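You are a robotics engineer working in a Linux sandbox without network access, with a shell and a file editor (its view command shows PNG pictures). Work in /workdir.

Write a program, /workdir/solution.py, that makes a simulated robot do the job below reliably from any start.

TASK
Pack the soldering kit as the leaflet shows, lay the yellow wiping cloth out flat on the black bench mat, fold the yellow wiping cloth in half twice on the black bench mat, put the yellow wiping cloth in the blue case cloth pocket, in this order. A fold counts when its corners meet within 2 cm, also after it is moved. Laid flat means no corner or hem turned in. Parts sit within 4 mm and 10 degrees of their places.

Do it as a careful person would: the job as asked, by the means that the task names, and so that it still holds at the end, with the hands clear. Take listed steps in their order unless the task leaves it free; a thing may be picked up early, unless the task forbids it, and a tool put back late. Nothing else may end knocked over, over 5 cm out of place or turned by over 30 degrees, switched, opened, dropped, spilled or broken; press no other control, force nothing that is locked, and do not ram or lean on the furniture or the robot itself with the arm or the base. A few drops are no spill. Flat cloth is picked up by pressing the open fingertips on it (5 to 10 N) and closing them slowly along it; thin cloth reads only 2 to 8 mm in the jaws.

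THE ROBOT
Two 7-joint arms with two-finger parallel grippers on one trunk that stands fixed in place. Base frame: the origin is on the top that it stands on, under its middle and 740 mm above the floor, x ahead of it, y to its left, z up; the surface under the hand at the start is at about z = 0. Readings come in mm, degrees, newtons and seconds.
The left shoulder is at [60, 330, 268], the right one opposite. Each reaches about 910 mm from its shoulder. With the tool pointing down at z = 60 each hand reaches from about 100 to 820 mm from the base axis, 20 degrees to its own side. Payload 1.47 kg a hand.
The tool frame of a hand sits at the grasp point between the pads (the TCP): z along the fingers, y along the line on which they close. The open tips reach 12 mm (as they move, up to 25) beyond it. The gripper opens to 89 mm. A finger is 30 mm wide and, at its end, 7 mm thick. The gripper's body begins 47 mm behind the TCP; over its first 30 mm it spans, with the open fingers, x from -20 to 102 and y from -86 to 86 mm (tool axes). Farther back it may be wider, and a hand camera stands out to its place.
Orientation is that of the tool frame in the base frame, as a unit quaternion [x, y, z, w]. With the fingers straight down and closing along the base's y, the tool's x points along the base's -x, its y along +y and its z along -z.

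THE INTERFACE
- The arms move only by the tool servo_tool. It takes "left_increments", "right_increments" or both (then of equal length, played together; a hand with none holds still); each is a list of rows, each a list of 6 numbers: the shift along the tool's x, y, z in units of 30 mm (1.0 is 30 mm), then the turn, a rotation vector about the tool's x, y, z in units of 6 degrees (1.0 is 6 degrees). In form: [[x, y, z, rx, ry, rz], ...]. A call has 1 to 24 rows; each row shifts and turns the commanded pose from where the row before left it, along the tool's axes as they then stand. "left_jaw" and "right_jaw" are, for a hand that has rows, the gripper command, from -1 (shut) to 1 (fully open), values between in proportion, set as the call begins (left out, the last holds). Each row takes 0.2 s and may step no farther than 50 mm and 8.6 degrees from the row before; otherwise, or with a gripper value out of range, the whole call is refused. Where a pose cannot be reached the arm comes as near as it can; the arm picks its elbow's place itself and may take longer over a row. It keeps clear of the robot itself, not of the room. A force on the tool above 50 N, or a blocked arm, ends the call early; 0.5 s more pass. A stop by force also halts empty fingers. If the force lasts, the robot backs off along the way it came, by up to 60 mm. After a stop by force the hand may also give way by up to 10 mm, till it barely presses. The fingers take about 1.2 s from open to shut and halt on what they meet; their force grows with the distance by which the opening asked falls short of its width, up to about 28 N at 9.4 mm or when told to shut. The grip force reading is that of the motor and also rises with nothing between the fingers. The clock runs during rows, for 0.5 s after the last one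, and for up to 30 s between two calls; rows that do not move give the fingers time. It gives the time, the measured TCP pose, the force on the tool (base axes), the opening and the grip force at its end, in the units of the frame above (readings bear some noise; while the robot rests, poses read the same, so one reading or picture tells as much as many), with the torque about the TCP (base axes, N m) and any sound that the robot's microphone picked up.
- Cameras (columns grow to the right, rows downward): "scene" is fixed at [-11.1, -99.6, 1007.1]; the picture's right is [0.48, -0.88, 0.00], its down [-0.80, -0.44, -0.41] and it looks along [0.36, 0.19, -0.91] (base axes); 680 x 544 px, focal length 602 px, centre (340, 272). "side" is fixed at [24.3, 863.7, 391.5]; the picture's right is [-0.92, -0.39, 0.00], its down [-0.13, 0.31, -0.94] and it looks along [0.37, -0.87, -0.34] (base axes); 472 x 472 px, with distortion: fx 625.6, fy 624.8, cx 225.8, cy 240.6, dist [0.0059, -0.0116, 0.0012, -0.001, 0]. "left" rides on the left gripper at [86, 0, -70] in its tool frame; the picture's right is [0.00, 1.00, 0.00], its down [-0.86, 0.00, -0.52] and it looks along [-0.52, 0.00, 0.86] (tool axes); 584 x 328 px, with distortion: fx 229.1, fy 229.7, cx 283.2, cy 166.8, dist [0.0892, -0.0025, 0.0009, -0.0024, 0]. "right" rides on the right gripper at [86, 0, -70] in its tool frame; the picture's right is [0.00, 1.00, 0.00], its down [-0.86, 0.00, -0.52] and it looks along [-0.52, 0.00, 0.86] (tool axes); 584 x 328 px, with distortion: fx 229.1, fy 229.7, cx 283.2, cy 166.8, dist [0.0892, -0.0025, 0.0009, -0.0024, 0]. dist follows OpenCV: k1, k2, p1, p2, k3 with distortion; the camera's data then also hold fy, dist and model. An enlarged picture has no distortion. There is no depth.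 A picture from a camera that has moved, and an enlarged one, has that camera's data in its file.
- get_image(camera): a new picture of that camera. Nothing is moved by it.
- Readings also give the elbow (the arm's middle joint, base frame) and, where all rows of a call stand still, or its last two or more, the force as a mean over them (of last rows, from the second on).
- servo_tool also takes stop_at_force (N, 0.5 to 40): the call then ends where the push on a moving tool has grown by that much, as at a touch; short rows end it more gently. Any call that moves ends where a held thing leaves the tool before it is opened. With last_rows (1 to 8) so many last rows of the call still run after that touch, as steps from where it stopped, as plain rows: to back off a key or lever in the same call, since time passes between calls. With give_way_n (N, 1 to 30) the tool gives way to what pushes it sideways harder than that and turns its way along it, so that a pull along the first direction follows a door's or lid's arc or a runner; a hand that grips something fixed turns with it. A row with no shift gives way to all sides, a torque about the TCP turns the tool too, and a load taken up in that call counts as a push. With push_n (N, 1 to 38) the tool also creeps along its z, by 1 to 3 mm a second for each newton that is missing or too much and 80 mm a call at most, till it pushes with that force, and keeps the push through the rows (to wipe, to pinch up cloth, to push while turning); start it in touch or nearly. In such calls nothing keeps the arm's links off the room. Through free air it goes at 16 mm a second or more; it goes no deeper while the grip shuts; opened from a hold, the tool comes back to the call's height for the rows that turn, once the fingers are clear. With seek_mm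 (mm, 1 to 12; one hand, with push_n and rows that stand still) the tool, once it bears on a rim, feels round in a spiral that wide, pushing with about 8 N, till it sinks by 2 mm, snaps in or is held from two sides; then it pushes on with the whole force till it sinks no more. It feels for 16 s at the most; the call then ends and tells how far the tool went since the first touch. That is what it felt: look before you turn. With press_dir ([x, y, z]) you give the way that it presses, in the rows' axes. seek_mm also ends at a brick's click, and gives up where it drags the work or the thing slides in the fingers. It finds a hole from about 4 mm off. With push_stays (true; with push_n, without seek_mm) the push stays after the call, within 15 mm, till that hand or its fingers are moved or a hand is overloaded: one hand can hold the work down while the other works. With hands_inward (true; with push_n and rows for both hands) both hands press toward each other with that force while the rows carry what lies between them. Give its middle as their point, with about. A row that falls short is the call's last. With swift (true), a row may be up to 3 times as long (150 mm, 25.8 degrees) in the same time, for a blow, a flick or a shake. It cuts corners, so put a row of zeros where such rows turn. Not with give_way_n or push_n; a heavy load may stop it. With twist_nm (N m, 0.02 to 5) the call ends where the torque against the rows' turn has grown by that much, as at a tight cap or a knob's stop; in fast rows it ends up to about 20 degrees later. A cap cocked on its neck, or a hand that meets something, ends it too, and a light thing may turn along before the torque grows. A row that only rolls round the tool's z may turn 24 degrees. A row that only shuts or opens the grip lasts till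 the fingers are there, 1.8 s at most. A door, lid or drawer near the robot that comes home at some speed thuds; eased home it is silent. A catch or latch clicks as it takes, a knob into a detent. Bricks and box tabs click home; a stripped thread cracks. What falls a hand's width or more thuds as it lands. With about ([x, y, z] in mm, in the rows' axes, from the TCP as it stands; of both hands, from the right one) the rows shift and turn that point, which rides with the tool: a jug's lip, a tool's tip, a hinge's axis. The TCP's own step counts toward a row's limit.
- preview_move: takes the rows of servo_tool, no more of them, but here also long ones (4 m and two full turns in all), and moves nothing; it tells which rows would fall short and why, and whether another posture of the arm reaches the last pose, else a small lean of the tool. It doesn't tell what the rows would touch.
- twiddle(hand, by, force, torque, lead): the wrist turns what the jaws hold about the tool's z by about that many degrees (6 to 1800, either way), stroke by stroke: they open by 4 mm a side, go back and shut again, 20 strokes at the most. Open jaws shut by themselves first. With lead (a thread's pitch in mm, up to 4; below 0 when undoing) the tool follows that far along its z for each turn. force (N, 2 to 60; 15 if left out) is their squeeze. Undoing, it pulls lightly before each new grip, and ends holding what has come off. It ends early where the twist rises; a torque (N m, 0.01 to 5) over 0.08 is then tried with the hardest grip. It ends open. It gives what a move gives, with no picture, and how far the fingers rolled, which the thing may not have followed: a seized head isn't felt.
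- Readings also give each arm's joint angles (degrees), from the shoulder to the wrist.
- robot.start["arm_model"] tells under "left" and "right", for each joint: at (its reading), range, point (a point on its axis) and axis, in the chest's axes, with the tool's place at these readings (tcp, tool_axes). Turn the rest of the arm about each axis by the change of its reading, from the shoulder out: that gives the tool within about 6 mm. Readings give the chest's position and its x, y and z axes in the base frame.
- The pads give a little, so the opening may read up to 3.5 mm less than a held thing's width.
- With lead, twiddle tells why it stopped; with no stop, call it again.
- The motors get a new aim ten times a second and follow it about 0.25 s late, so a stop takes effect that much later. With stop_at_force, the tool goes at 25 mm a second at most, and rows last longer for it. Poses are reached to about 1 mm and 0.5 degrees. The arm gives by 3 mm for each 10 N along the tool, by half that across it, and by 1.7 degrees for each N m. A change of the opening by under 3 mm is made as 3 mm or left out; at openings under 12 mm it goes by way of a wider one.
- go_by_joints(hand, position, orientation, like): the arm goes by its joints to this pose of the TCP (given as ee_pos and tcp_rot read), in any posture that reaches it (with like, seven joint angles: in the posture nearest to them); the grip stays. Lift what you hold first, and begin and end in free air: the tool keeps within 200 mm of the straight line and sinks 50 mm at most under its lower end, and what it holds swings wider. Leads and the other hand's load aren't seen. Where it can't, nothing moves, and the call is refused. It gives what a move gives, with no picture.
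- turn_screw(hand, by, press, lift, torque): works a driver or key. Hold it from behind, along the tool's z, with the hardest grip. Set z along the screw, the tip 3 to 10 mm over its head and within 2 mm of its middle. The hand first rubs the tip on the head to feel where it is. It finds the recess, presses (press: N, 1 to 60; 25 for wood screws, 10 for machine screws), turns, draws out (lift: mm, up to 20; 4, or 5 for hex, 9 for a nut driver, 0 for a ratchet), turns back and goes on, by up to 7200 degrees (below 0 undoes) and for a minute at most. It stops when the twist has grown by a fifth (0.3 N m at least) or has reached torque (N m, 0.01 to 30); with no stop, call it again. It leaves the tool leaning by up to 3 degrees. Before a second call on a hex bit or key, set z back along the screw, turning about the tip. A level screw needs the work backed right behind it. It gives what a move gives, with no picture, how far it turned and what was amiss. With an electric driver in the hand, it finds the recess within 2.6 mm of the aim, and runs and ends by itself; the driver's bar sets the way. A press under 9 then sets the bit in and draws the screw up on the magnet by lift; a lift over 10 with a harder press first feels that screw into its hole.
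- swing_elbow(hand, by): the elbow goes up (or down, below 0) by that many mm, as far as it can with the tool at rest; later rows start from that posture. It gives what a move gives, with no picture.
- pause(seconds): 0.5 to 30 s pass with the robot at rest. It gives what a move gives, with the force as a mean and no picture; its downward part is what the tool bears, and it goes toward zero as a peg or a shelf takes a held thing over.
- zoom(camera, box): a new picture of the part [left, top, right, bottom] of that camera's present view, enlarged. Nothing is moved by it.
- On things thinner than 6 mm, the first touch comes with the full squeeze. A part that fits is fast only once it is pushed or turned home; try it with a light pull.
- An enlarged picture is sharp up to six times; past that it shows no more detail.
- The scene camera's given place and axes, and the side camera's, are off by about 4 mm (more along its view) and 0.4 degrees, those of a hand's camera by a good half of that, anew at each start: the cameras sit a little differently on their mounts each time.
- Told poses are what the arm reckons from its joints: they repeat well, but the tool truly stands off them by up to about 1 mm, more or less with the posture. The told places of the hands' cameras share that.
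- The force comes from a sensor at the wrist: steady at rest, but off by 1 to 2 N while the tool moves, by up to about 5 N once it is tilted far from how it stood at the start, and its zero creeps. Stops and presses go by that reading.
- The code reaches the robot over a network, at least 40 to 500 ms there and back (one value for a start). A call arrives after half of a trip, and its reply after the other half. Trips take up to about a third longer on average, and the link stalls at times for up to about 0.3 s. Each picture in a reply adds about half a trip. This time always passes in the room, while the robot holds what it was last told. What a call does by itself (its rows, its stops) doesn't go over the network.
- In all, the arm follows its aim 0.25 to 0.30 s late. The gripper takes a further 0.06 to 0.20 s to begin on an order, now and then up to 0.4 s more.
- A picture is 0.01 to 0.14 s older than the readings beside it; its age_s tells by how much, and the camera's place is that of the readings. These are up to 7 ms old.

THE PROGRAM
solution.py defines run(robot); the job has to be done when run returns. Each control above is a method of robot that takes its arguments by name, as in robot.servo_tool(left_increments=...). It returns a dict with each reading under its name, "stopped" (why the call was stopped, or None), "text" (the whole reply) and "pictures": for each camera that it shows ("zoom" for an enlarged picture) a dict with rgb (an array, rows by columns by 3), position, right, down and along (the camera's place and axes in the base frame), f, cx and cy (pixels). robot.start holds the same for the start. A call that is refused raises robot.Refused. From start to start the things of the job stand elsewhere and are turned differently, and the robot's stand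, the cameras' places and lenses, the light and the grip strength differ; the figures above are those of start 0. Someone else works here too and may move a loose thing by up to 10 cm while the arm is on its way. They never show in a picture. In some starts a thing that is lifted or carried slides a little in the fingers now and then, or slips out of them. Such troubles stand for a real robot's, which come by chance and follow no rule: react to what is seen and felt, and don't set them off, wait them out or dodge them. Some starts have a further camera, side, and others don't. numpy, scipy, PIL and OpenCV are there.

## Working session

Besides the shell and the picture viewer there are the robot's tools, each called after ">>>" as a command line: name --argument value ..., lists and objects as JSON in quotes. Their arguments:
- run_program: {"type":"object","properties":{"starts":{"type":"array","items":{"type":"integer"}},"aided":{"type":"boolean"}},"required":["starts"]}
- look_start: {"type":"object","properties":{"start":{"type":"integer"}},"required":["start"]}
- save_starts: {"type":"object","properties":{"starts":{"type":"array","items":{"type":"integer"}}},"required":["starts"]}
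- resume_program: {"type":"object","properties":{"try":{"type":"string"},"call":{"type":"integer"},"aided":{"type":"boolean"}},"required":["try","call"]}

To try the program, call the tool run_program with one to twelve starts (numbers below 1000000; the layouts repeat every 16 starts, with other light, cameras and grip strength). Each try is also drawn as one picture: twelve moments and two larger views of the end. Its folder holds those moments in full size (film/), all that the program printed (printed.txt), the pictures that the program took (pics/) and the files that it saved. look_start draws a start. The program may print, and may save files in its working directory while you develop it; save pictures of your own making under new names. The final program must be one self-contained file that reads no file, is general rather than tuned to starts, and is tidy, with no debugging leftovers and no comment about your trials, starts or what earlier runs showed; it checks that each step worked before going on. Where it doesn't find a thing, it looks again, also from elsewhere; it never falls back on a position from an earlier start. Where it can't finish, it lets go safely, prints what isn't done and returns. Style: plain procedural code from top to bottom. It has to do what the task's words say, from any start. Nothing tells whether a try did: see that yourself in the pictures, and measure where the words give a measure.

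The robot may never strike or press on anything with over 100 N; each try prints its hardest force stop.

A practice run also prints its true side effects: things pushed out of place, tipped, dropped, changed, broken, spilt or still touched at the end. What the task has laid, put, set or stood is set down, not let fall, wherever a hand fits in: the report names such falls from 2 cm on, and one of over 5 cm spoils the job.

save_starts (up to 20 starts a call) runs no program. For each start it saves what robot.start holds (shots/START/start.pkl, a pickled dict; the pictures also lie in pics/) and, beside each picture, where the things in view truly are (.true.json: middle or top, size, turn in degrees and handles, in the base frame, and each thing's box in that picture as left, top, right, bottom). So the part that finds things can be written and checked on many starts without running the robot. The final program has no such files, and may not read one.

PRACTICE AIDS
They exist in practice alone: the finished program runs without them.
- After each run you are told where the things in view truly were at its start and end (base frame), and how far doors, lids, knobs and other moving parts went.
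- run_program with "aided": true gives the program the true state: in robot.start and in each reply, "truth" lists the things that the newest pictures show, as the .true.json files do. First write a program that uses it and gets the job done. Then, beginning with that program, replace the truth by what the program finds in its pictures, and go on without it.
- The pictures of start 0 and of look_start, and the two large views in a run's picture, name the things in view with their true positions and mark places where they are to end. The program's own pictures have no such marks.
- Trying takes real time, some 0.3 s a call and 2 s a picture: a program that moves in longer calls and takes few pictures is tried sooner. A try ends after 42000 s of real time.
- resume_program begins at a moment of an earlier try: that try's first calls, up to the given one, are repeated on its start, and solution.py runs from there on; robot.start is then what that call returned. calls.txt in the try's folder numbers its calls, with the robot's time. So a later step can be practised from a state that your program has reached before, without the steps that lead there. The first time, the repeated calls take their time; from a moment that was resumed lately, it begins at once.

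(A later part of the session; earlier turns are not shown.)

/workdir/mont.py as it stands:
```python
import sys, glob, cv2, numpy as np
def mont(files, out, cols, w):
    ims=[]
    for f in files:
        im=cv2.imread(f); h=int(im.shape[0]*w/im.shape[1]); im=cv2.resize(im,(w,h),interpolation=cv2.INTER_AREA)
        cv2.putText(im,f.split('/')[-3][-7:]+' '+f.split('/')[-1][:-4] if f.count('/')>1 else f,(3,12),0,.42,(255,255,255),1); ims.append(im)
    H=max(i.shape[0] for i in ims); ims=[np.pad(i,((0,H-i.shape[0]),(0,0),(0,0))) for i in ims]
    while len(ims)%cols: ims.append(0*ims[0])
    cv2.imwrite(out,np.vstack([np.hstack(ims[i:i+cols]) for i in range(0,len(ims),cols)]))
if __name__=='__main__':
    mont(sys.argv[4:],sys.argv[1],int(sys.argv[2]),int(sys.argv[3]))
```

View /workdir/runs/064_start5430/film.png

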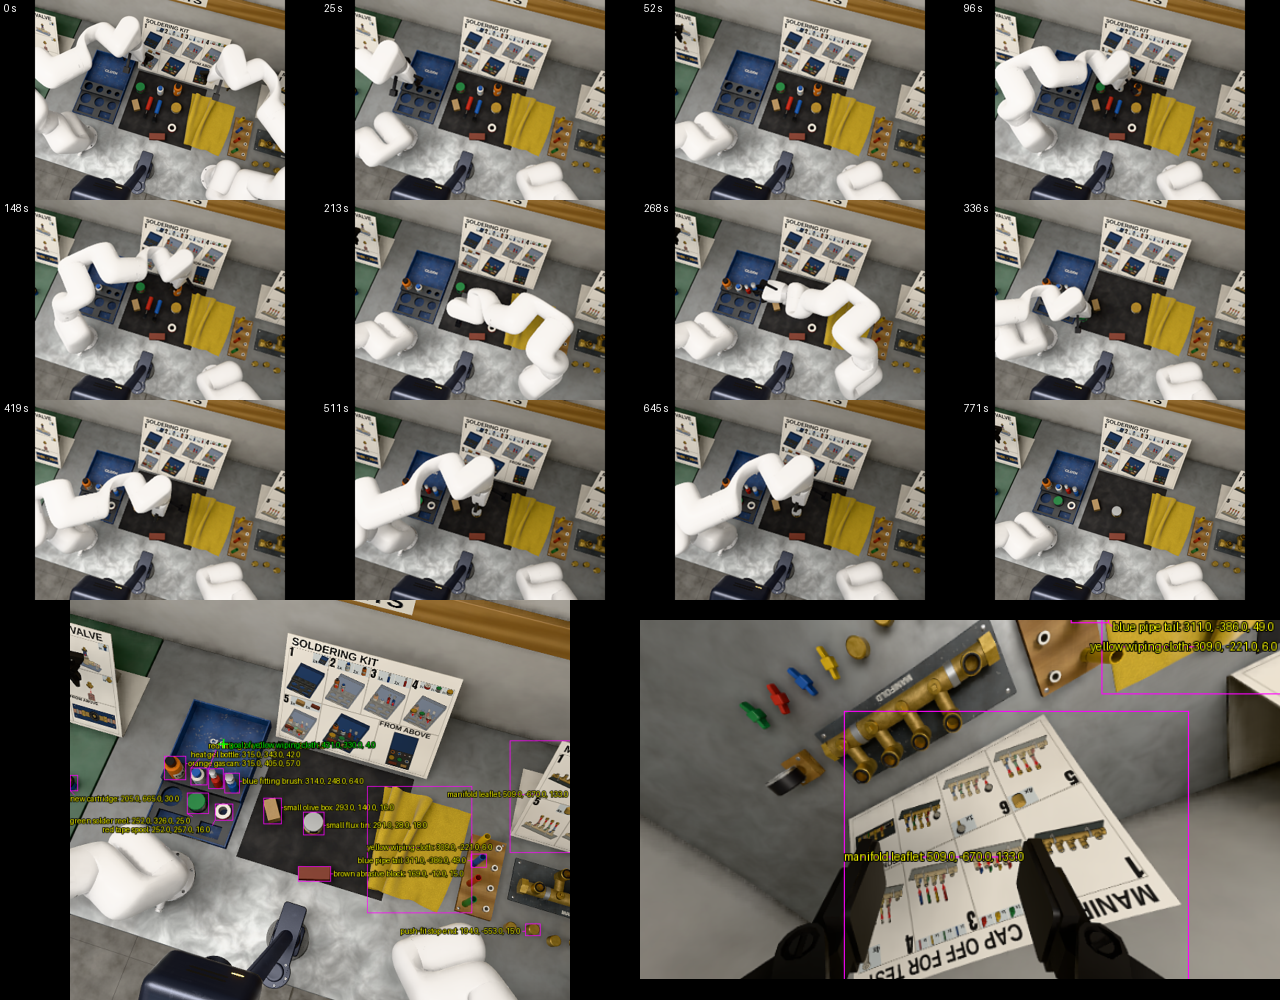

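View /workdir/runs/064_start5491/film.png

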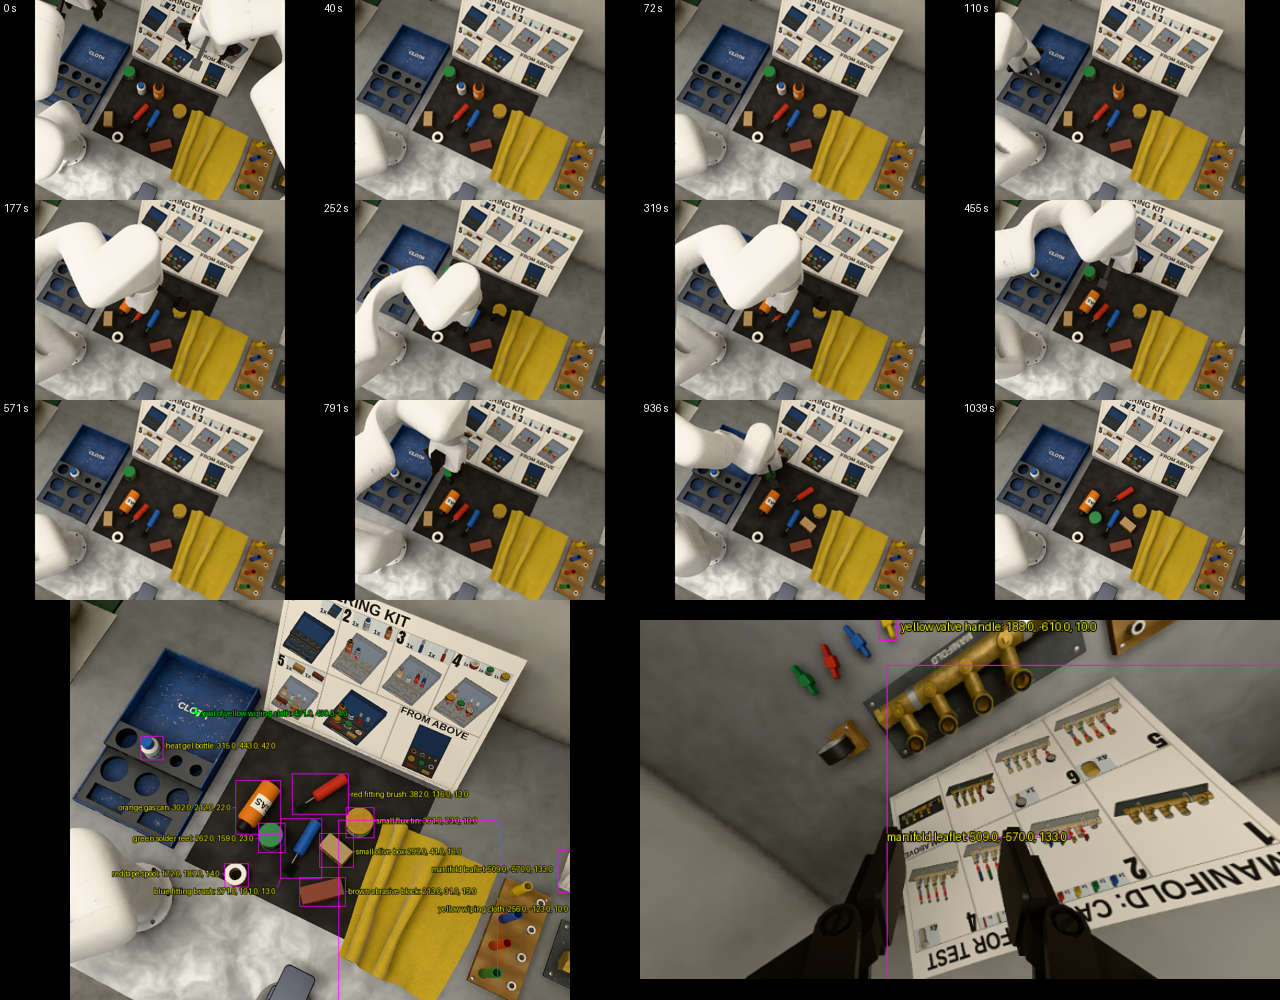

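```bash
cd /workdir && sed -n '/^def find_part/,/^def head_first/p' solution.py; sed -n '/^def likeness/,/^def [a-z_]*(/p' solution.py | head -60; sed -n 60,125p solution.py; grep -n "^def " solution.py | sed -n 8,62p | cut -d: -f2 | cut -c5- | tr '\n' ' '
```

```text
def find_part(view, name, places, tipped=False):
    """The pose of a part that rests at one of these places, and how sure that is (0 to 1)."""
    colour, vertices = PARTS[name]['pieces'][0]
    best = None, 0.0
    for posture in postures(name, tipped):
        level = resting(name, posture)
        middle = apply(level, vertices.mean(0))
        sunk = np.minimum(places[:, 2:] - MAT_TOP, LOW_FOAM - CASE_FLOOR) * is_leaning(level)
        centres = places + (middle[2] - sunk) * [0, 0, 1]
        pixels = project(view, centres)
        centres = centres[in_view(view, pixels) & (sample(mask(view, colour), pixels) > .3)]
        if not len(centres):
            continue
        spins = [0] if is_round(name) and not (tipped or is_brush(name)) else range(0, 360 if is_round(name) else 180, 12)
        poses = []
        for spin in spins:
            batch = np.repeat([frame(rotation=turn('z', spin)) @ frame(-middle) @ level], len(centres), 0)
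            batch[:, :3, 3] += centres
            poses.append(batch)
        scores = np.concatenate([likeness(view, name, batch) for batch in poses])
        poses, centres = np.concatenate(poses), np.tile(centres, (len(spins), 1))
        for _ in range(3):
            index = scores.argmax()
            if scores[index] < .2:
                break
            best = surer(best, refit(view, name, head_first(view, name, poses[index]), 5))
            scores[np.linalg.norm(centres - centres[index], axis=1) < 20] = 0
    return best


def surer(first, second):
    return second if second[1] > first[1] else first


def head_first(view, name, pose):
def likeness(view, name, poses):
    """For each pose, how well the part's colours fill its outline and end there."""
    ways = lathe((0, 1))[::2, :2]
    scores = []
    for colour, vertices in PARTS[name]['pieces']:
        vertices = vertices[::4] if len(vertices) > 8 else vertices
        world = np.einsum('pij,vj->pvi', poses[:, :3, :3], vertices) + poses[:, None, :3, 3]
        pixels = project(view, world)
        middle = pixels.mean(1, keepdims=True)
        axis = np.linalg.svd(pixels - middle, full_matrices=False)
        bearings = np.einsum('dk,pk,pkj->pdj', ways, 1 / (axis.S + 1e-6), axis.Vh)
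        rim = np.take_along_axis(pixels, (bearings @ pixels.transpose(0, 2, 1)).argmax(2)[..., None], 1)
        rim = (rim + np.roll(rim, 2, 1)) / 2
        outer = rim + unit(bearings + np.roll(bearings, 2, 1)) * 6 * pixels_per_mm(view, world.mean(1))[:, None, None]
        inner = np.concatenate([middle + (rim - middle) * share for share in (.65, .87)], 1)
        image = mask(view, colour)
        score = np.clip(sample(image, inner).mean(1) - sample(image, outer).mean(1), -1, 1)
        score = np.abs(score) if colour == 'steel' else score
        scores.append(score * in_view(view, middle[:, 0]))
    return scores[0] if len(scores) == 1 else .7 * scores[0] + .3 * np.mean(scores[1:], 0)


def postures(name, tipped):

def brick(x, y, z):
    """Vertices of a box that stands on the origin."""
    return lattice([-x / 2, x / 2], [-y / 2, y / 2], [0, z])


def block_around(pose, half, height):
    return apply(pose, brick(2 * half[0], 2 * half[1], height))


# ---------------------------------------------------------------- the things of the job

# Each part: its coloured convex pieces, its size, its recess in the case and the height
# on it that the fingertips reach down to. They are listed in the leaflet's order.
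PARTS = {
    'gel bottle': dict(
        pieces=[('blue', lathe((62, 11), (75, 11), (76, 10))),
                ('white', lathe((0, 15.7), (1, 16.5), (57, 16.5), (62, 11.5)))],
        size=(33, 33, 76), recess=(-30.2, 12.9, 18.2), tips=40),
    'gas can': dict(
        pieces=[('orange', lathe((0, 18.8), (1, 19.7), (84, 19.7), (90, 14))),
                ('black', lathe((90, 12.4), (105, 12.4), (106, 11.4)))],
        size=(40, 40, 106), recess=(-30.2, 73.9, 21.3), tips=55),
    'red brush': dict(
        pieces=[('red', lathe((0, 9.7), (2, 11.2), (69, 11.2), (72, 9))), ('steel', lathe((96, 8.2), (120, 8.2)))],
        size=(22, 22, 120), recess=(-30.2, -38.1, 12.2), tips=40),
    'blue brush': dict(
        pieces=[('blue', lathe((0, 9.7), (2, 11.2), (69, 11.2), (72, 9))), ('steel', lathe((96, 10.4), (120, 10.4)))],
        size=(22, 22, 120), recess=(-30.2, -82, 12.2), tips=40),
    'tape spool': dict(
        pieces=[('white', lathe((22, 20.8), (23.2, 20.8), (24, 20))), ('red', lathe((2, 20.4), (22, 20.4))),
                ('black', lathe((24, 11.4)))],
        size=(41, 41, 24), recess=(-92.2, -73, 22.1), tips=12),
    'solder reel': dict(
        pieces=[('green', lathe((39, 23.3), (41, 23.3), (42, 22.3))), ('green', lathe((0, 23.2), (3, 23.2)))],
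        size=(47, 47, 42), recess=(-92.2, -4.1, 24.7), tips=18),
    'flux tin': dict(
        pieces=[('ochre', lathe((23, 26.2), (30, 26.2), (31, 25.2)))],
        size=(52, 52, 31), recess=(-92.2, 69.8, 27.4), tips=15),
    'olive box': dict(
        pieces=[('tan', brick(31.6, 55.6, 27.8))],
        size=(32, 56, 28), recess=(-149.1, -55, 17.5, 29.5), tips=14),
    'abrasive block': dict(
        pieces=[('brown', brick(31.4, 77.4, 25.7))],
        size=(32, 78, 26), recess=(-149.1, 47.8, 17.5, 40.5), tips=13),
}
BRUSH_HANDLE = 72
CASE_HALF = (180, 110)
CASE_WALL = 4
CASE_RIM = 38
CASE_FLOOR = 4
HIGH_FOAM, LOW_FOAM = 36, 18
HIGH_FOAM_X = (-57.4, -3.4)
MAT_HALF = (167.5, 190)
MAT_TOP = 2

# Each colour's hue and its tolerance.
COLOURS = {'orange': (26, 10), 'red': (2, 13), 'brown': (10, 13), 'tan': (36, 11), 'ochre': (42, 9),
           'yellow': (48, 11), 'green': (140, 28), 'blue': (218, 20)}


def is_round(name):
    return len(PARTS[name]['recess']) == 3


def is_brush(name):
lathe(*rings) brick(x, y, z) block_around(pose, half, height) is_round(name) is_brush(name) is_lying(pose) is_leaning(pose) foam_top(name) seat(name, case) hull_of(name) white_gains(rgb) prepare(picture, gains, mount) project(view, points, camera=None) in_view(view, pixels, margin=2) pixels_per_mm(view, points) ramp(value, middle, width) mask(view, colour) sample(image, pixels) bench_map(view, image, corner, shape, step, height) cover(view, solids) outline(view, pose, vertices) part_edges(name) level_edges(colour, points, outward, solids=()) rectangle(x, y, half_x, half_y, z, count=10) case_edges(solids=()) match_edges(view, pose, edges, reach) snap(views, edges, pose, freedom, reach, mount_freedom=(0,) * 6, pivot=np.eye(4)) find_pattern(view, image, pattern, height) pattern_cells(half) find_case(view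, solids=()) mat_edges(case) find_mat(view, case) likeness(view, name, poses) postures(name, tipped) resting(name, rotation) find_part(view, name, places, tipped=False) surer(first, second) head_first(view, name, pose) levelled(pose) refit(view, name, pose, reach, uneven=False) outline_match(view, name, pose, poses) other(hand) pose_of(each) stance_of(pose, hand) tool(job, hand) stance(job, hand) opening(job, hand) tip_reach(width) rows_through(stances) follow(job, paths, **options) move(job, goals, speed=150, **options) jaws(hands, width) hold_still(job, hands, rows, **options) set_jaws(job, hands, width) raised(hand, each, lift) 
```

```bash
cd /workdir && python3 - <<'E'
import glob,os,cv2,numpy as np
d='runs/064_start5531'
pics=sorted(glob.glob(d+'/pics/*.png'),key=lambda f:int(os.path.basename(f).split('_')[0]))
z=[b for a,b in zip(pics,pics[1:]) if a.endswith('scene.png') and b.endswith('zoom.png')]
z=z[-12:]+['runs/064_start5491/pics/083_zoom.png','runs/064_start5491/pics/087_left.png','runs/064_start5430/pics/235_zoom.png']
ims=[]
for f in z:
    im=cv2.resize(cv2.imread(f),(340,272),interpolation=cv2.INTER_AREA); cv2.putText(im,os.path.basename(f),(3,14),0,.5,(255,255,255),1); ims.append(im)
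while len(ims)%5: ims.append(0*ims[0])
cv2.imwrite('v/m.png',np.vstack([np.hstack(ims[i:i+5]) for i in range(0,len(ims),5)]))
E
cat t60.py | head -30; cat runs/064_start5491/pics/083_zoom.json
```

```text
import sys,glob,re
from mont import mont
run=sys.argv[1]; keys=sys.argv[2].split(','); out=[]
import rr
for s in sys.argv[3:]:
    d='runs/%s_start%s'%(run,s)
    L=open(d+'/log.txt').read().split('\n')
    calls=[l for l in open(d+'/spy.txt') if re.match(r'#\d+ (get_image|zoom)',l)]
    nums=[int(l.split()[0][1:]) for l in calls]
    import os
    pics=sorted(glob.glob(d+'/pics/*.png'),key=lambda f:int(os.path.basename(f).split('_')[0]))
    pics=[p for p in pics if not os.path.basename(p).startswith('000')][-len(nums):]
    for k in keys:
        name,idx=(k.split(':')+['-1'])[:2]
        ls=[l for l in L if re.search(r'\] +'+name+r' (T|\[)',l)]
        try:
            n=int(re.search(r'#(\d+)',ls[int(idx)]).group(1)); out.append(pics[max(i for i,m in enumerate(nums) if m<=n)])
        except Exception: out.append(pics[0])
mont(out,'v/m.png',int(os.environ.get('C',len(keys))),int(os.environ.get('W',330)))
{"position": [70.5, -28.3, 1027.5], "right": [0.4354, -0.9002, 0.0], "down": [-0.8557, -0.4139, -0.3106], "along": [0.2796, 0.1352, -0.9506], "f": 1026.6, "cx": 362.7, "cy": 200.6, "age_s": 0.126}
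```

View /workdir/v/m.png

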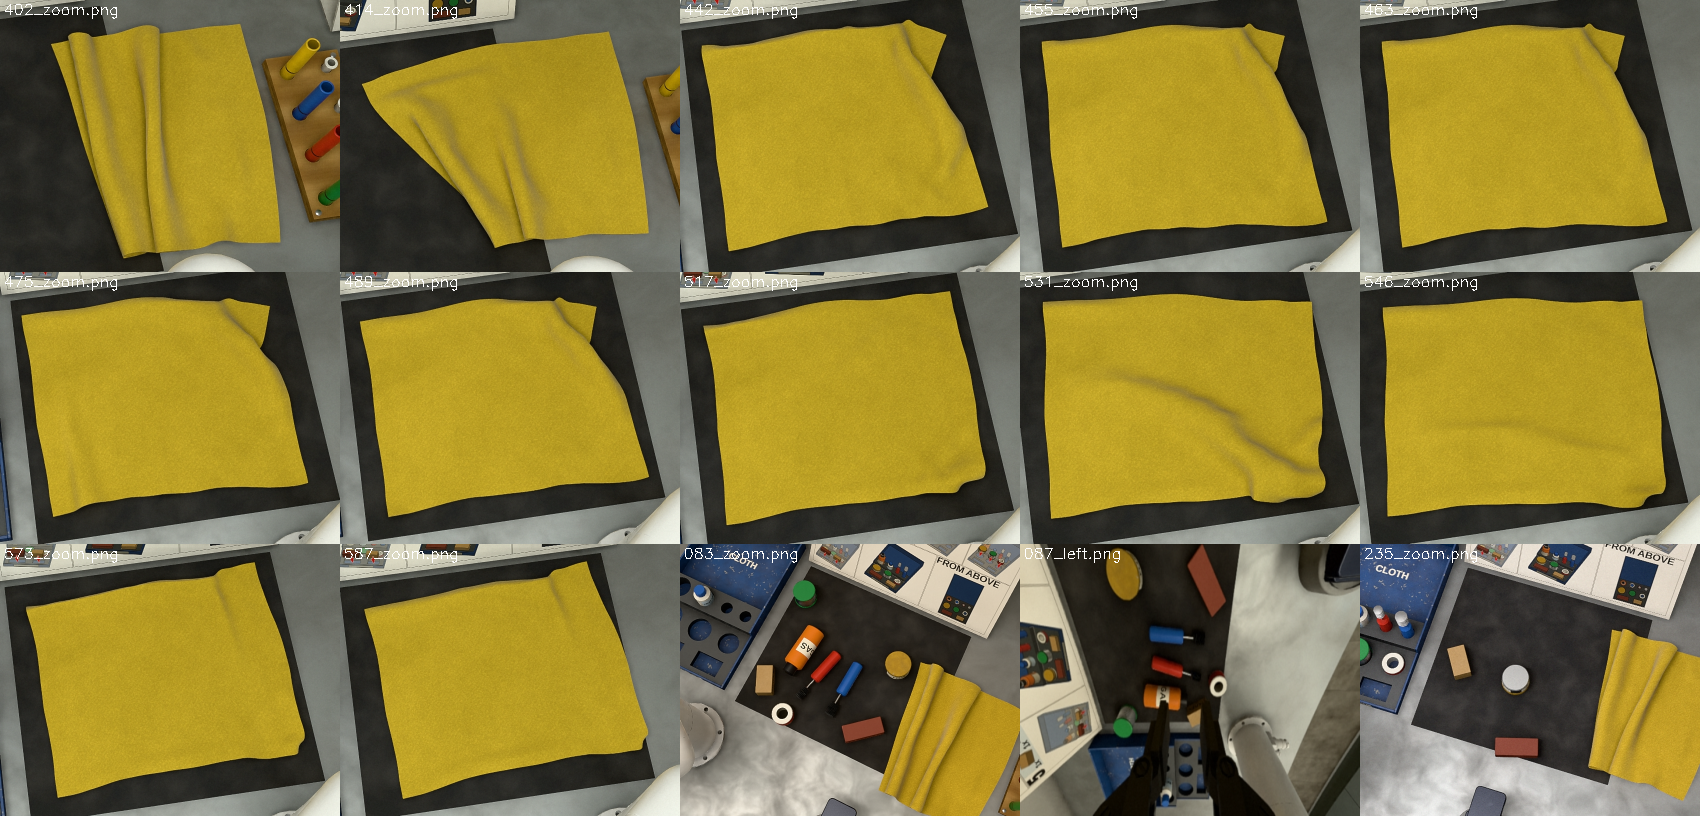

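```bash
cd /workdir; wc -l src/*.py solution.py; cat src/c_find.py
```

```text
   150 src/a_head.py
   230 src/b_vision.py
   176 src/c_find.py
   293 src/d_motion.py
   168 src/e_look.py
   391 src/f_pack.py
   519 src/g_cloth.py
    31 src/y_run.py
    80 src/z_dev.py
  1930 solution.py
  3968 total

# ---------------------------------------------------------------- finding things

BENCH_CORNER, BENCH_SIZE = np.array([60, -750]), np.array([560, 1500])


def find_pattern(view, image, pattern, height):
    """The level pose at which a weight pattern (4 mm cells) best matches an image of a view."""
    corner = BENCH_CORNER - 200
    plan = bench_map(view, image, corner, tuple((BENCH_SIZE + 400) // 4), 4, height)
    middle = (np.array(pattern.shape[::-1]) - 1) / 2
    best = -np.inf, None
    for angle in range(-24, 25, 3):
        turned = cv2.warpAffine(pattern, cv2.getRotationMatrix2D(tuple(middle), angle, 1), pattern.shape[::-1])
        _, score, _, (column, row) = cv2.minMaxLoc(cv2.matchTemplate(plan, turned, cv2.TM_CCORR))
        if score > best[0]:
            best = score, frame((*(corner + 4 * (np.array([row, column]) + middle[::-1])), 0), turn('z', angle))
    return best[1]


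def pattern_cells(half):
    """The x and y of a pattern's cells, with room to turn it."""
    axis = np.arange(-max(half) - 60, max(half) + 61, 4.0)
    return np.meshgrid(axis, axis, indexing='ij')


def find_case(view, solids=()):
    x, y = pattern_cells(CASE_HALF)
    inside = (np.abs(x) < CASE_HALF[0]) & (np.abs(y) < CASE_HALF[1])
    near = (np.abs(x) < CASE_HALF[0] + 24) & (np.abs(y) < CASE_HALF[1] + 24)
    blue = inside & (x > HIGH_FOAM_X[1])
    for part in PARTS.values():
        cx, cy, *half = part['recess']
        if len(half) == 1:
            blue |= np.hypot(x - cx, y - cy) < half[0]
        else:
            blue |= (np.abs(x - cx) < half[0]) & (np.abs(y - cy) < half[1])
    guess = find_pattern(view, mask(view, 'blue'), np.where(blue, 1, -1.0 * near).astype(np.float32), LOW_FOAM)
    pose, _, support = snap([view], case_edges(solids), guess, (20, 20, 3, .3, .3, 5), 12)
    return frame((*pose[:2, 3], 0), turn('z', heading(pose))), support


def mat_edges(case):
    return level_edges('mat', *rectangle(0, 0, *MAT_HALF, MAT_TOP, 30), [block_around(case, CASE_HALF, CASE_RIM)])


def find_mat(view, case):
    x, y = pattern_cells(MAT_HALF)
    depth = np.minimum(MAT_HALF[0] - np.abs(x), MAT_HALF[1] - np.abs(y))
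    pattern = np.select([depth > 50, depth > 0, depth > -24], [.3, 1, -1], 0).astype(np.float32)
    dark = mask(view, 'mat') * (1 - cover(view, [block_around(case, CASE_HALF, CASE_RIM)])) + .5 * mask(view, 'yellow')
    pose, _, support = snap([view], mat_edges(case), find_pattern(view, dark, pattern, MAT_TOP), (20, 20, 0, 0, 0, 5), 12)
    return pose, support


def likeness(view, name, poses):
    """For each pose, how well the part's colours fill its outline and end there."""
    ways = lathe((0, 1))[::2, :2]
    scores = []
    for colour, vertices in PARTS[name]['pieces']:
        vertices = vertices[::4] if len(vertices) > 8 else vertices
        world = np.einsum('pij,vj->pvi', poses[:, :3, :3], vertices) + poses[:, None, :3, 3]
        pixels = project(view, world)
        middle = pixels.mean(1, keepdims=True)
        axis = np.linalg.svd(pixels - middle, full_matrices=False)
        bearings = np.einsum('dk,pk,pkj->pdj', ways, 1 / (axis.S + 1e-6), axis.Vh)
        rim = np.take_along_axis(pixels, (bearings @ pixels.transpose(0, 2, 1)).argmax(2)[..., None], 1)
        rim = (rim + np.roll(rim, 2, 1)) / 2
        outer = rim + unit(bearings + np.roll(bearings, 2, 1)) * 6 * pixels_per_mm(view, world.mean(1))[:, None, None]
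        inner = np.concatenate([middle + (rim - middle) * share for share in (.65, .87)], 1)
        image = mask(view, colour)
        score = np.clip(sample(image, inner).mean(1) - sample(image, outer).mean(1), -1, 1)
        score = np.abs(score) if colour == 'steel' else score
        scores.append(score * in_view(view, middle[:, 0]))
    return scores[0] if len(scores) == 1 else .7 * scores[0] + .3 * np.mean(scores[1:], 0)


def postures(name, tipped):
    """The rotations in which a part rests: its usual one, or those after it has fallen."""
    if is_brush(name):
        return [] if tipped else [turn('y', 90)]
    if not tipped:
        return [np.eye(3)]
    return [turn('y', 90), turn('y', 20)] if is_round(name) else [turn('y', 90)]


def resting(name, rotation):
    """The pose of a part that rests in this rotation with its middle over the origin."""
    points = hull_of(name) @ rotation.T
    return frame((*-points.mean(0)[:2], -points[:, 2].min()), rotation)


def find_part(view, name, places, tipped=False):
    """The pose of a part that rests at one of these places, and how sure that is (0 to 1)."""
    colour, vertices = PARTS[name]['pieces'][0]
    best = None, 0.0
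    for posture in postures(name, tipped):
        level = resting(name, posture)
        middle = apply(level, vertices.mean(0))
        sunk = np.minimum(places[:, 2:] - MAT_TOP, LOW_FOAM - CASE_FLOOR) * is_leaning(level)
        centres = places + (middle[2] - sunk) * [0, 0, 1]
        pixels = project(view, centres)
        centres = centres[in_view(view, pixels) & (sample(mask(view, colour), pixels) > .3)]
        if not len(centres):
            continue
        spins = [0] if is_round(name) and not (tipped or is_brush(name)) else range(0, 360 if is_round(name) else 180, 12)
        poses = []
        for spin in spins:
            batch = np.repeat([frame(rotation=turn('z', spin)) @ frame(-middle) @ level], len(centres), 0)
            batch[:, :3, 3] += centres
            poses.append(batch)
        scores = np.concatenate([likeness(view, name, batch) for batch in poses])
        poses, centres = np.concatenate(poses), np.tile(centres, (len(spins), 1))
        for _ in range(3):
            index = scores.argmax()
            if scores[index] < .2:
                break
            best = surer(best, refit(view, name, head_first(view, name, poses[index]), 5))
            scores[np.linalg.norm(centres - centres[index], axis=1) < 20] = 0
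    return best


def surer(first, second):
    return second if second[1] > first[1] else first


def head_first(view, name, pose):
    """A lying brush's pose, turned end for end if its bright stem is rather at the other end of the handle."""
    if not is_brush(name):
        return pose
    shades = np.log(view['rgb'].mean(2) + 10)
    poses = [levelled(pose), levelled(pose) @ frame((0, 0, BRUSH_HANDLE), turn('x', 180))]
    marks = []
    for each in poses:
        strip = lattice([0], np.arange(-3, 3.1), BRUSH_HANDLE + np.arange(3, 13))
        pixels = [project(view, apply(each, strip + [0, side, 0])) for side in (0, 5, -5)]
        middle, left, right = (sample(shades, line).reshape(7, -1) for line in pixels)
        mark = np.median(middle - np.maximum(left, right), axis=1).max() - .3
        facing = unit(view['pose'][:3, 3] - apply(each, (0, 0, BRUSH_HANDLE))) @ each[:3, 2]
        marks.append(mark if facing > -.45 and in_view(view, pixels[0]).all() else max(mark, 0))
    return poses[int(marks[1] > marks[0] + .08)]


def levelled(pose):
    """A lying part's pose, spun about its own axis till its x points up."""
    if not is_lying(pose):
        return pose
    across = unit(np.cross(pose[:3, 2], [0, 0, 1]))
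    return frame(pose[:3, 3], np.column_stack([np.cross(across, pose[:3, 2]), across, pose[:3, 2]]))


def refit(view, name, pose, reach, uneven=False):
    """Fits a resting part near a pose. Returns its pose and how sure that is."""
    level = np.abs(pose[2, :3]) < .6
    freedom = np.r_[np.where(level, 10, uneven), np.where(level, 5 if is_leaning(pose) else uneven, 10)]
    if is_round(name):
        freedom[5] = 0
    pose, _, support = snap([view], part_edges(name), pose, freedom, reach)
    return pose, support * float(ramp(likeness(view, name, pose[None])[0], .3, .5))


def outline_match(view, name, pose, poses):
    """For each of some poses near a given one, how much of the part's outline lies on edges in the picture."""
    shades = np.log(view['rgb'] + 12)
    last = np.array(shades.shape[1::-1]) - 1
    matches = []
    for _, points, normals in part_edges(name)(view, pose):
        seen = in_view(view, project(view, apply(pose, points)), 12)
        points, normals = points[seen], normals[seen]
        pixels = project(view, np.einsum('pij,vj->pvi', poses[:, :3, :3], points) + poses[:, None, :3, 3])
        across = normals * .6 * pixels_per_mm(view, apply(pose, points))[:, None]
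        inner, outer = (np.clip(pixels + side * across, 0, last).astype(int) for side in (-1, 1))
        step = np.linalg.norm(shades[inner[..., 1], inner[..., 0]] - shades[outer[..., 1], outer[..., 0]], axis=-1)
        matches.append(step / (step + .25))
    matches = np.hstack(matches)
    return matches.sum(1) / max(matches.shape[1], 1)
```

```bash
cd /workdir; cat src/e_look.py; cat src/a_head.py
```

```text
# ---------------------------------------------------------------- looking

def take(job, camera, around=None):
    """A new view from a camera, enlarged around some points if they are given."""
    if around is None:
        picture = job['robot'].get_image(camera=camera)['pictures'][camera]
    else:
        whole = job['cameras'][camera]
        mounted = tool(job, camera) @ whole['pose'] if camera in HANDS else whole['pose']
        pixels, size = project(whole, around, mounted), np.array(whole['rgb'].shape[1::-1])
        half = np.minimum(max(*(np.ptp(pixels, axis=0) / size), 1 / 6), 1) * size / 2
        middle = np.clip((pixels.min(0) + pixels.max(0)) / 2, half, size - half)
        box = [int(value) for value in np.r_[middle - half, middle + half]]
        picture = job['robot'].zoom(camera=camera, box=box)['pictures']['zoom']
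    return prepare(picture, job['gains'][camera], job['mounts'][camera])


def hiding(job, hand=None):
    """The solids that may hide some of the case: the parts and a looking hand's fingers."""
    solids = [apply(pose, hull_of(name)) for name, pose in job['parts'].items()]
    if hand in HANDS:
        solids += list(apply(tool(job, hand), box_corners(hand_boxes(opening(job, hand))[:6])))
    return solids


def view_stance(place, yaw, height):
    """A stance from which the hand's camera looks down on a place."""
    back = turn('z', yaw) @ [.4 * (height + 70) - 86, 0, 0]
    return np.r_[place[:2] - back[:2], height, yaw, 0, 0]


def survey_case(job):
    """Finds the case and the mat, and with the case sets the cameras' errors right."""
    park(job)
    case = mat = None, 0
    for hand, y in ((None, 0), ('left', 300), ('left', 0), ('right', -300)):
        if hand:
            move(job, {hand: np.array([270, y, 380, 0, 0, 0.0])})
        view = take(job, hand or 'scene')
        park(job)
        case = surer(case, find_case(view))
        mat = surer(mat, find_mat(view, case[0])) if case[1] else mat
        if min(case[1], mat[1]) > .35:
            break
    if min(case[1], mat[1]) < .25:
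        raise Unfinished('the case or the mat was not found')
    job['case'], job['mat'] = case[0], mat[0]

    foam = job['case'] @ frame((-80, 0, 0))
    views = []
    for yaw in (180, 90, 0):
        travel(job, 'left', view_stance(np.maximum(foam[:3, 3], [285, -np.inf, 0]), yaw, 175))
        views.append(take(job, 'left', block_around(foam, (105, 115), HIGH_FOAM)))
    guess = find_case(views[-1])[0]
    job['case'], mount, support = snap(views, case_edges(), guess, (20, 20, 0, 0, 0, 5), 10, (2, 2, 2, .2, .2, .2))
    if support < .6:
        raise Unfinished('the case could not be measured')
    job['mounts']['left'] = mount
    park(job)
    calibrate(job, 'scene', (4, 4, 6, .4, .4, .4))
    travel(job, 'right', (*apply(job['case'], (-50, -150, 170)), -90, 45, 0))
    calibrate(job, 'right', (2, 2, 2, .2, .2, .2))


def calibrate(job, camera, freedom):
    view = take(job, camera, block_around(job['case'] @ frame((-70, 0, 0)), (115, 115), HIGH_FOAM))
    for reach in (20, 30, 12, 45):
        _, mount, support = snap([view], case_edges(hiding(job, camera)), job['case'], (0,) * 6, reach, freedom)
        log('calibrate', camera, support, mount[:3, 3])
        if support > .6:
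            job['mounts'][camera] = job['mounts'][camera] @ mount
            return


def survey_mat(job):
    """Measures the cleared mat from close by, and with it sets the scene camera's error right once more."""
    park(job, ['right'])
    views, edges = [], mat_edges(job['case'])
    for y, yaw in ((-70, 0), (130, 90), (30, 180)):
        travel(job, 'left', view_stance(apply(job['mat'], (0, y, 0)), yaw, 250))
        views.append(take(job, 'left', block_around(job['mat'], np.add(MAT_HALF, 20), MAT_TOP)))
    mat, _, support = snap(views, edges, job['mat'], (10, 10, 0, 0, 0, 2), 12, (1, 1, 1, .2, .2, .2))
    park(job)
    view = take(job, 'scene', block_around(job['mat'], np.add(MAT_HALF, 40), MAT_TOP))
    _, mount, agreement = snap([view], edges, mat, (0,) * 6, 12, (4, 4, 6, .4, .4, .4))
    log('mat', job['mat'][:2, 3], mat[:2, 3], heading(mat), support, agreement)
    if min(support, agreement) > .4:
        job['mat'], job['mounts']['scene'] = mat, job['mounts']['scene'] @ mount


def loose(job):
    return [name for name in PARTS if name not in job['packed']]


def resting_places(job, name):
    """Where a loose part may be: on or near the mat, after a fall also on the case, but not in another part."""
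    places = lattice(*[np.arange(c, c + s, 3.0) for c, s in zip(BENCH_CORNER, BENCH_SIZE)], [MAT_TOP])
    x, y, _ = apply(np.linalg.inv(job['mat']), places).T
    possible = (x > -MAT_HALF[0] - 120) & (x < MAT_HALF[0] + 30) & (np.abs(y) < MAT_HALF[1] + 120)
    local = apply(np.linalg.inv(job['case']), places)
    on_case = (np.abs(local[:, :2]) < CASE_HALF).all(1)
    places[on_case, 2] = case_height(local[on_case]) - 2
    places = places[np.where(on_case, name in job['dropped'], possible)]
    for each, pose in job['parts'].items():
        if each != name:
            for point in apply(pose, lattice([0], [0], np.linspace(10, PARTS[each]['size'][2] - 10, 8))):
                places = places[np.linalg.norm(places[:, :2] - point[:2], axis=1) > 15]
    return places


def track(job, view, name, least=.45):
    """Updates a part's pose from a view. Returns whether the view shows the part."""
    known = job['parts'].get(name)
    shown = known is not None and in_view(view, project(view, known[:3, 3]))
    found = refit(view, name, known, 5) if shown else (None, 0)
    if found[1] < (.9 if name in job['dropped'] else .6):
        places = resting_places(job, name)
        found = surer(found, find_part(view, name, places))
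        if name in job['dropped'] or is_round(name) and found[1] < .3:
            found = surer(found, find_part(view, name, places, tipped=True))
    if .2 < found[1] < .6:
        pose, sure = refit(view, name, found[0], 5, uneven=True)
        found = surer(found, (pose, sure - .1))
    if found[1] > least:
        job['parts'][name] = head_first(view, name, found[0])
    return found[1] > least


def track_case(job, view, camera):
    """The case's pose as a view shows it, or None. A case that has shifted is noted, with what it holds."""
    edges = case_edges(hiding(job, camera))
    case, _, support = snap([view], edges, job['case'], (4, 4, 1.5, .2, .2, 1), 5)
    if support < .45 and camera == 'scene':
        case, support = find_case(view, hiding(job))
    log('  case', support, case[:3, 3] - job['case'][:3, 3])
    if support < .45:
        return None
    if np.linalg.norm((case - job['case'])[:2, 3]) > 3.5:
        job['case'] = frame((*case[:2, 3], 0), turn('z', heading(case)))
        job['parts'].update({name: seat(name, job['case']) for name in job['packed']})
    return case


def lookouts(job):
    """Views of the mat and of the case from the hands' cameras, taken one by one as they are asked for."""
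    for hand, base, place, yaw in (('left', 'mat', (-70, 30), 90), ('right', 'mat', (-70, -60), -90),
                                   ('left', 'mat', (0, 0), 0), ('left', 'case', (0, 0), 90)):
        park(job, [other(hand)])
        travel(job, hand, view_stance(apply(job[base], (*place, 0)), yaw, 230))
        yield take(job, hand)


def survey_parts(job, names):
    """Finds the named parts, from the scene camera or else from the hands' cameras. Returns the missing ones."""
    park(job)
    track_case(job, take(job, 'scene', block_around(job['case'], np.add(CASE_HALF, 100), 60)), 'scene')
    view = take(job, 'scene', block_around(job['mat'] @ frame((-20, 0, 0)), np.add(MAT_HALF, 30), 60))
    job['mat'] = surer((job['mat'], .3), find_mat(view, job['case']))[0]
    cloth = bench_map(view, mask(view, 'yellow'), BENCH_CORNER, tuple(BENCH_SIZE // 8), 8, 10) > .5
    cells = np.argwhere(cv2.morphologyEx(cloth.astype(np.uint8), cv2.MORPH_OPEN, np.ones((9, 9))))
    job['cloth'] = np.c_[cells * 8 + BENCH_CORNER, np.full(len(cells), 12)]
    missing = [name for name in names if not track(job, view, name)]
    for view in lookouts(job) if missing else ():
        missing = [name for name in missing if not track(job, view, name)]
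        if not missing:
            break
    return missing
"""Packs the soldering kit, lays the wiping cloth flat, folds it twice and stows it.

Lengths are in mm and angles in degrees. A thing's pose is a 4 x 4 matrix. A hand's
stance is (x, y, z, yaw, tilt, roll): at zero the fingers point down and the hand camera
is on the robot's side; a positive tilt raises the camera.
"""
import functools
import itertools
import math

import cv2
import numpy as np
from scipy.ndimage import gaussian_filter1d, map_coordinates
from scipy.optimize import least_squares
from scipy.spatial import KDTree
from scipy.spatial.transform import Rotation


# ---------------------------------------------------------------- geometry

def turn(axis, degrees):
    return Rotation.from_euler(axis, degrees, degrees=True).as_matrix()


def frame(place=(0, 0, 0), rotation=np.eye(3)):
    pose = np.eye(4)
    pose[:3, :3], pose[:3, 3] = rotation, place
    return pose


def apply(pose, points):
    return np.asarray(points, float) @ pose[:3, :3].T + pose[:3, 3]


def nudge(steps):
    """The pose for a small shift and rotation vector, or the poses for rows of them."""
    poses = np.zeros(steps.shape[:-1] + (4, 4)) + np.eye(4)
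    poses[..., :3, :3] = Rotation.from_rotvec(steps[..., 3:], degrees=True).as_matrix()
    poses[..., :3, 3] = steps[..., :3]
    return poses


def heading(pose):
    return math.degrees(math.atan2(pose[1, 0], pose[0, 0]))


def unit(vectors):
    return vectors / (np.linalg.norm(vectors, axis=-1, keepdims=True) + 1e-9)


def lattice(*axes):
    return np.stack(np.meshgrid(*axes, indexing='ij'), -1).reshape(-1, len(axes)).astype(float)


def lathe(*rings):
    """Vertices of a round body from its (height, radius) rings."""
    a = np.linspace(0, 2 * np.pi, 32, endpoint=False)
    return np.vstack([np.c_[r * np.cos(a), r * np.sin(a), 0 * a + z] for z, r in rings])


def brick(x, y, z):
    """Vertices of a box that stands on the origin."""
    return lattice([-x / 2, x / 2], [-y / 2, y / 2], [0, z])


def block_around(pose, half, height):
    return apply(pose, brick(2 * half[0], 2 * half[1], height))


# ---------------------------------------------------------------- the things of the job

# Each part: its coloured convex pieces, its size, its recess in the case and the height
# on it that the fingertips reach down to. They are listed in the leaflet's order.
PARTS = {
    'gel bottle': dict(
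        pieces=[('blue', lathe((62, 11), (75, 11), (76, 10))),
                ('white', lathe((0, 15.7), (1, 16.5), (57, 16.5), (62, 11.5)))],
        size=(33, 33, 76), recess=(-30.2, 12.9, 18.2), tips=40),
    'gas can': dict(
        pieces=[('orange', lathe((0, 18.8), (1, 19.7), (84, 19.7), (90, 14))),
                ('black', lathe((90, 12.4), (105, 12.4), (106, 11.4)))],
        size=(40, 40, 106), recess=(-30.2, 73.9, 21.3), tips=55),
    'red brush': dict(
        pieces=[('red', lathe((0, 9.7), (2, 11.2), (69, 11.2), (72, 9))), ('steel', lathe((96, 8.2), (120, 8.2)))],
        size=(22, 22, 120), recess=(-30.2, -38.1, 12.2), tips=40),
    'blue brush': dict(
        pieces=[('blue', lathe((0, 9.7), (2, 11.2), (69, 11.2), (72, 9))), ('steel', lathe((96, 10.4), (120, 10.4)))],
        size=(22, 22, 120), recess=(-30.2, -82, 12.2), tips=40),
    'tape spool': dict(
        pieces=[('white', lathe((22, 20.8), (23.2, 20.8), (24, 20))), ('red', lathe((2, 20.4), (22, 20.4))),
                ('black', lathe((24, 11.4)))],
        size=(41, 41, 24), recess=(-92.2, -73, 22.1), tips=12),
    'solder reel': dict(
        pieces=[('green', lathe((39, 23.3), (41, 23.3), (42, 22.3))), ('green', lathe((0, 23.2), (3, 23.2)))],
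        size=(47, 47, 42), recess=(-92.2, -4.1, 24.7), tips=18),
    'flux tin': dict(
        pieces=[('ochre', lathe((23, 26.2), (30, 26.2), (31, 25.2)))],
        size=(52, 52, 31), recess=(-92.2, 69.8, 27.4), tips=15),
    'olive box': dict(
        pieces=[('tan', brick(31.6, 55.6, 27.8))],
        size=(32, 56, 28), recess=(-149.1, -55, 17.5, 29.5), tips=14),
    'abrasive block': dict(
        pieces=[('brown', brick(31.4, 77.4, 25.7))],
        size=(32, 78, 26), recess=(-149.1, 47.8, 17.5, 40.5), tips=13),
}
BRUSH_HANDLE = 72
CASE_HALF = (180, 110)
CASE_WALL = 4
CASE_RIM = 38
CASE_FLOOR = 4
HIGH_FOAM, LOW_FOAM = 36, 18
HIGH_FOAM_X = (-57.4, -3.4)
MAT_HALF = (167.5, 190)
MAT_TOP = 2

# Each colour's hue and its tolerance.
COLOURS = {'orange': (26, 10), 'red': (2, 13), 'brown': (10, 13), 'tan': (36, 11), 'ochre': (42, 9),
           'yellow': (48, 11), 'green': (140, 28), 'blue': (218, 20)}


def is_round(name):
    return len(PARTS[name]['recess']) == 3


def is_brush(name):
    return name.endswith('brush')


def is_lying(pose):
    return abs(pose[2, 2]) < .5


def is_leaning(pose):
    return .8 < abs(pose[2, 2]) < .985


def foam_top(name):
    return HIGH_FOAM if PARTS[name]['recess'][0] > HIGH_FOAM_X[0] else LOW_FOAM


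def seat(name, case):
    """The pose of a part when it sits in its recess."""
    return case @ frame((*PARTS[name]['recess'][:2], CASE_FLOOR))


def hull_of(name):
    """Vertices of the plain solid that encloses a part."""
    x, y, z = PARTS[name]['size']
    return lathe((0, x / 2), (z, x / 2)) if is_round(name) else brick(x, y, z)
```

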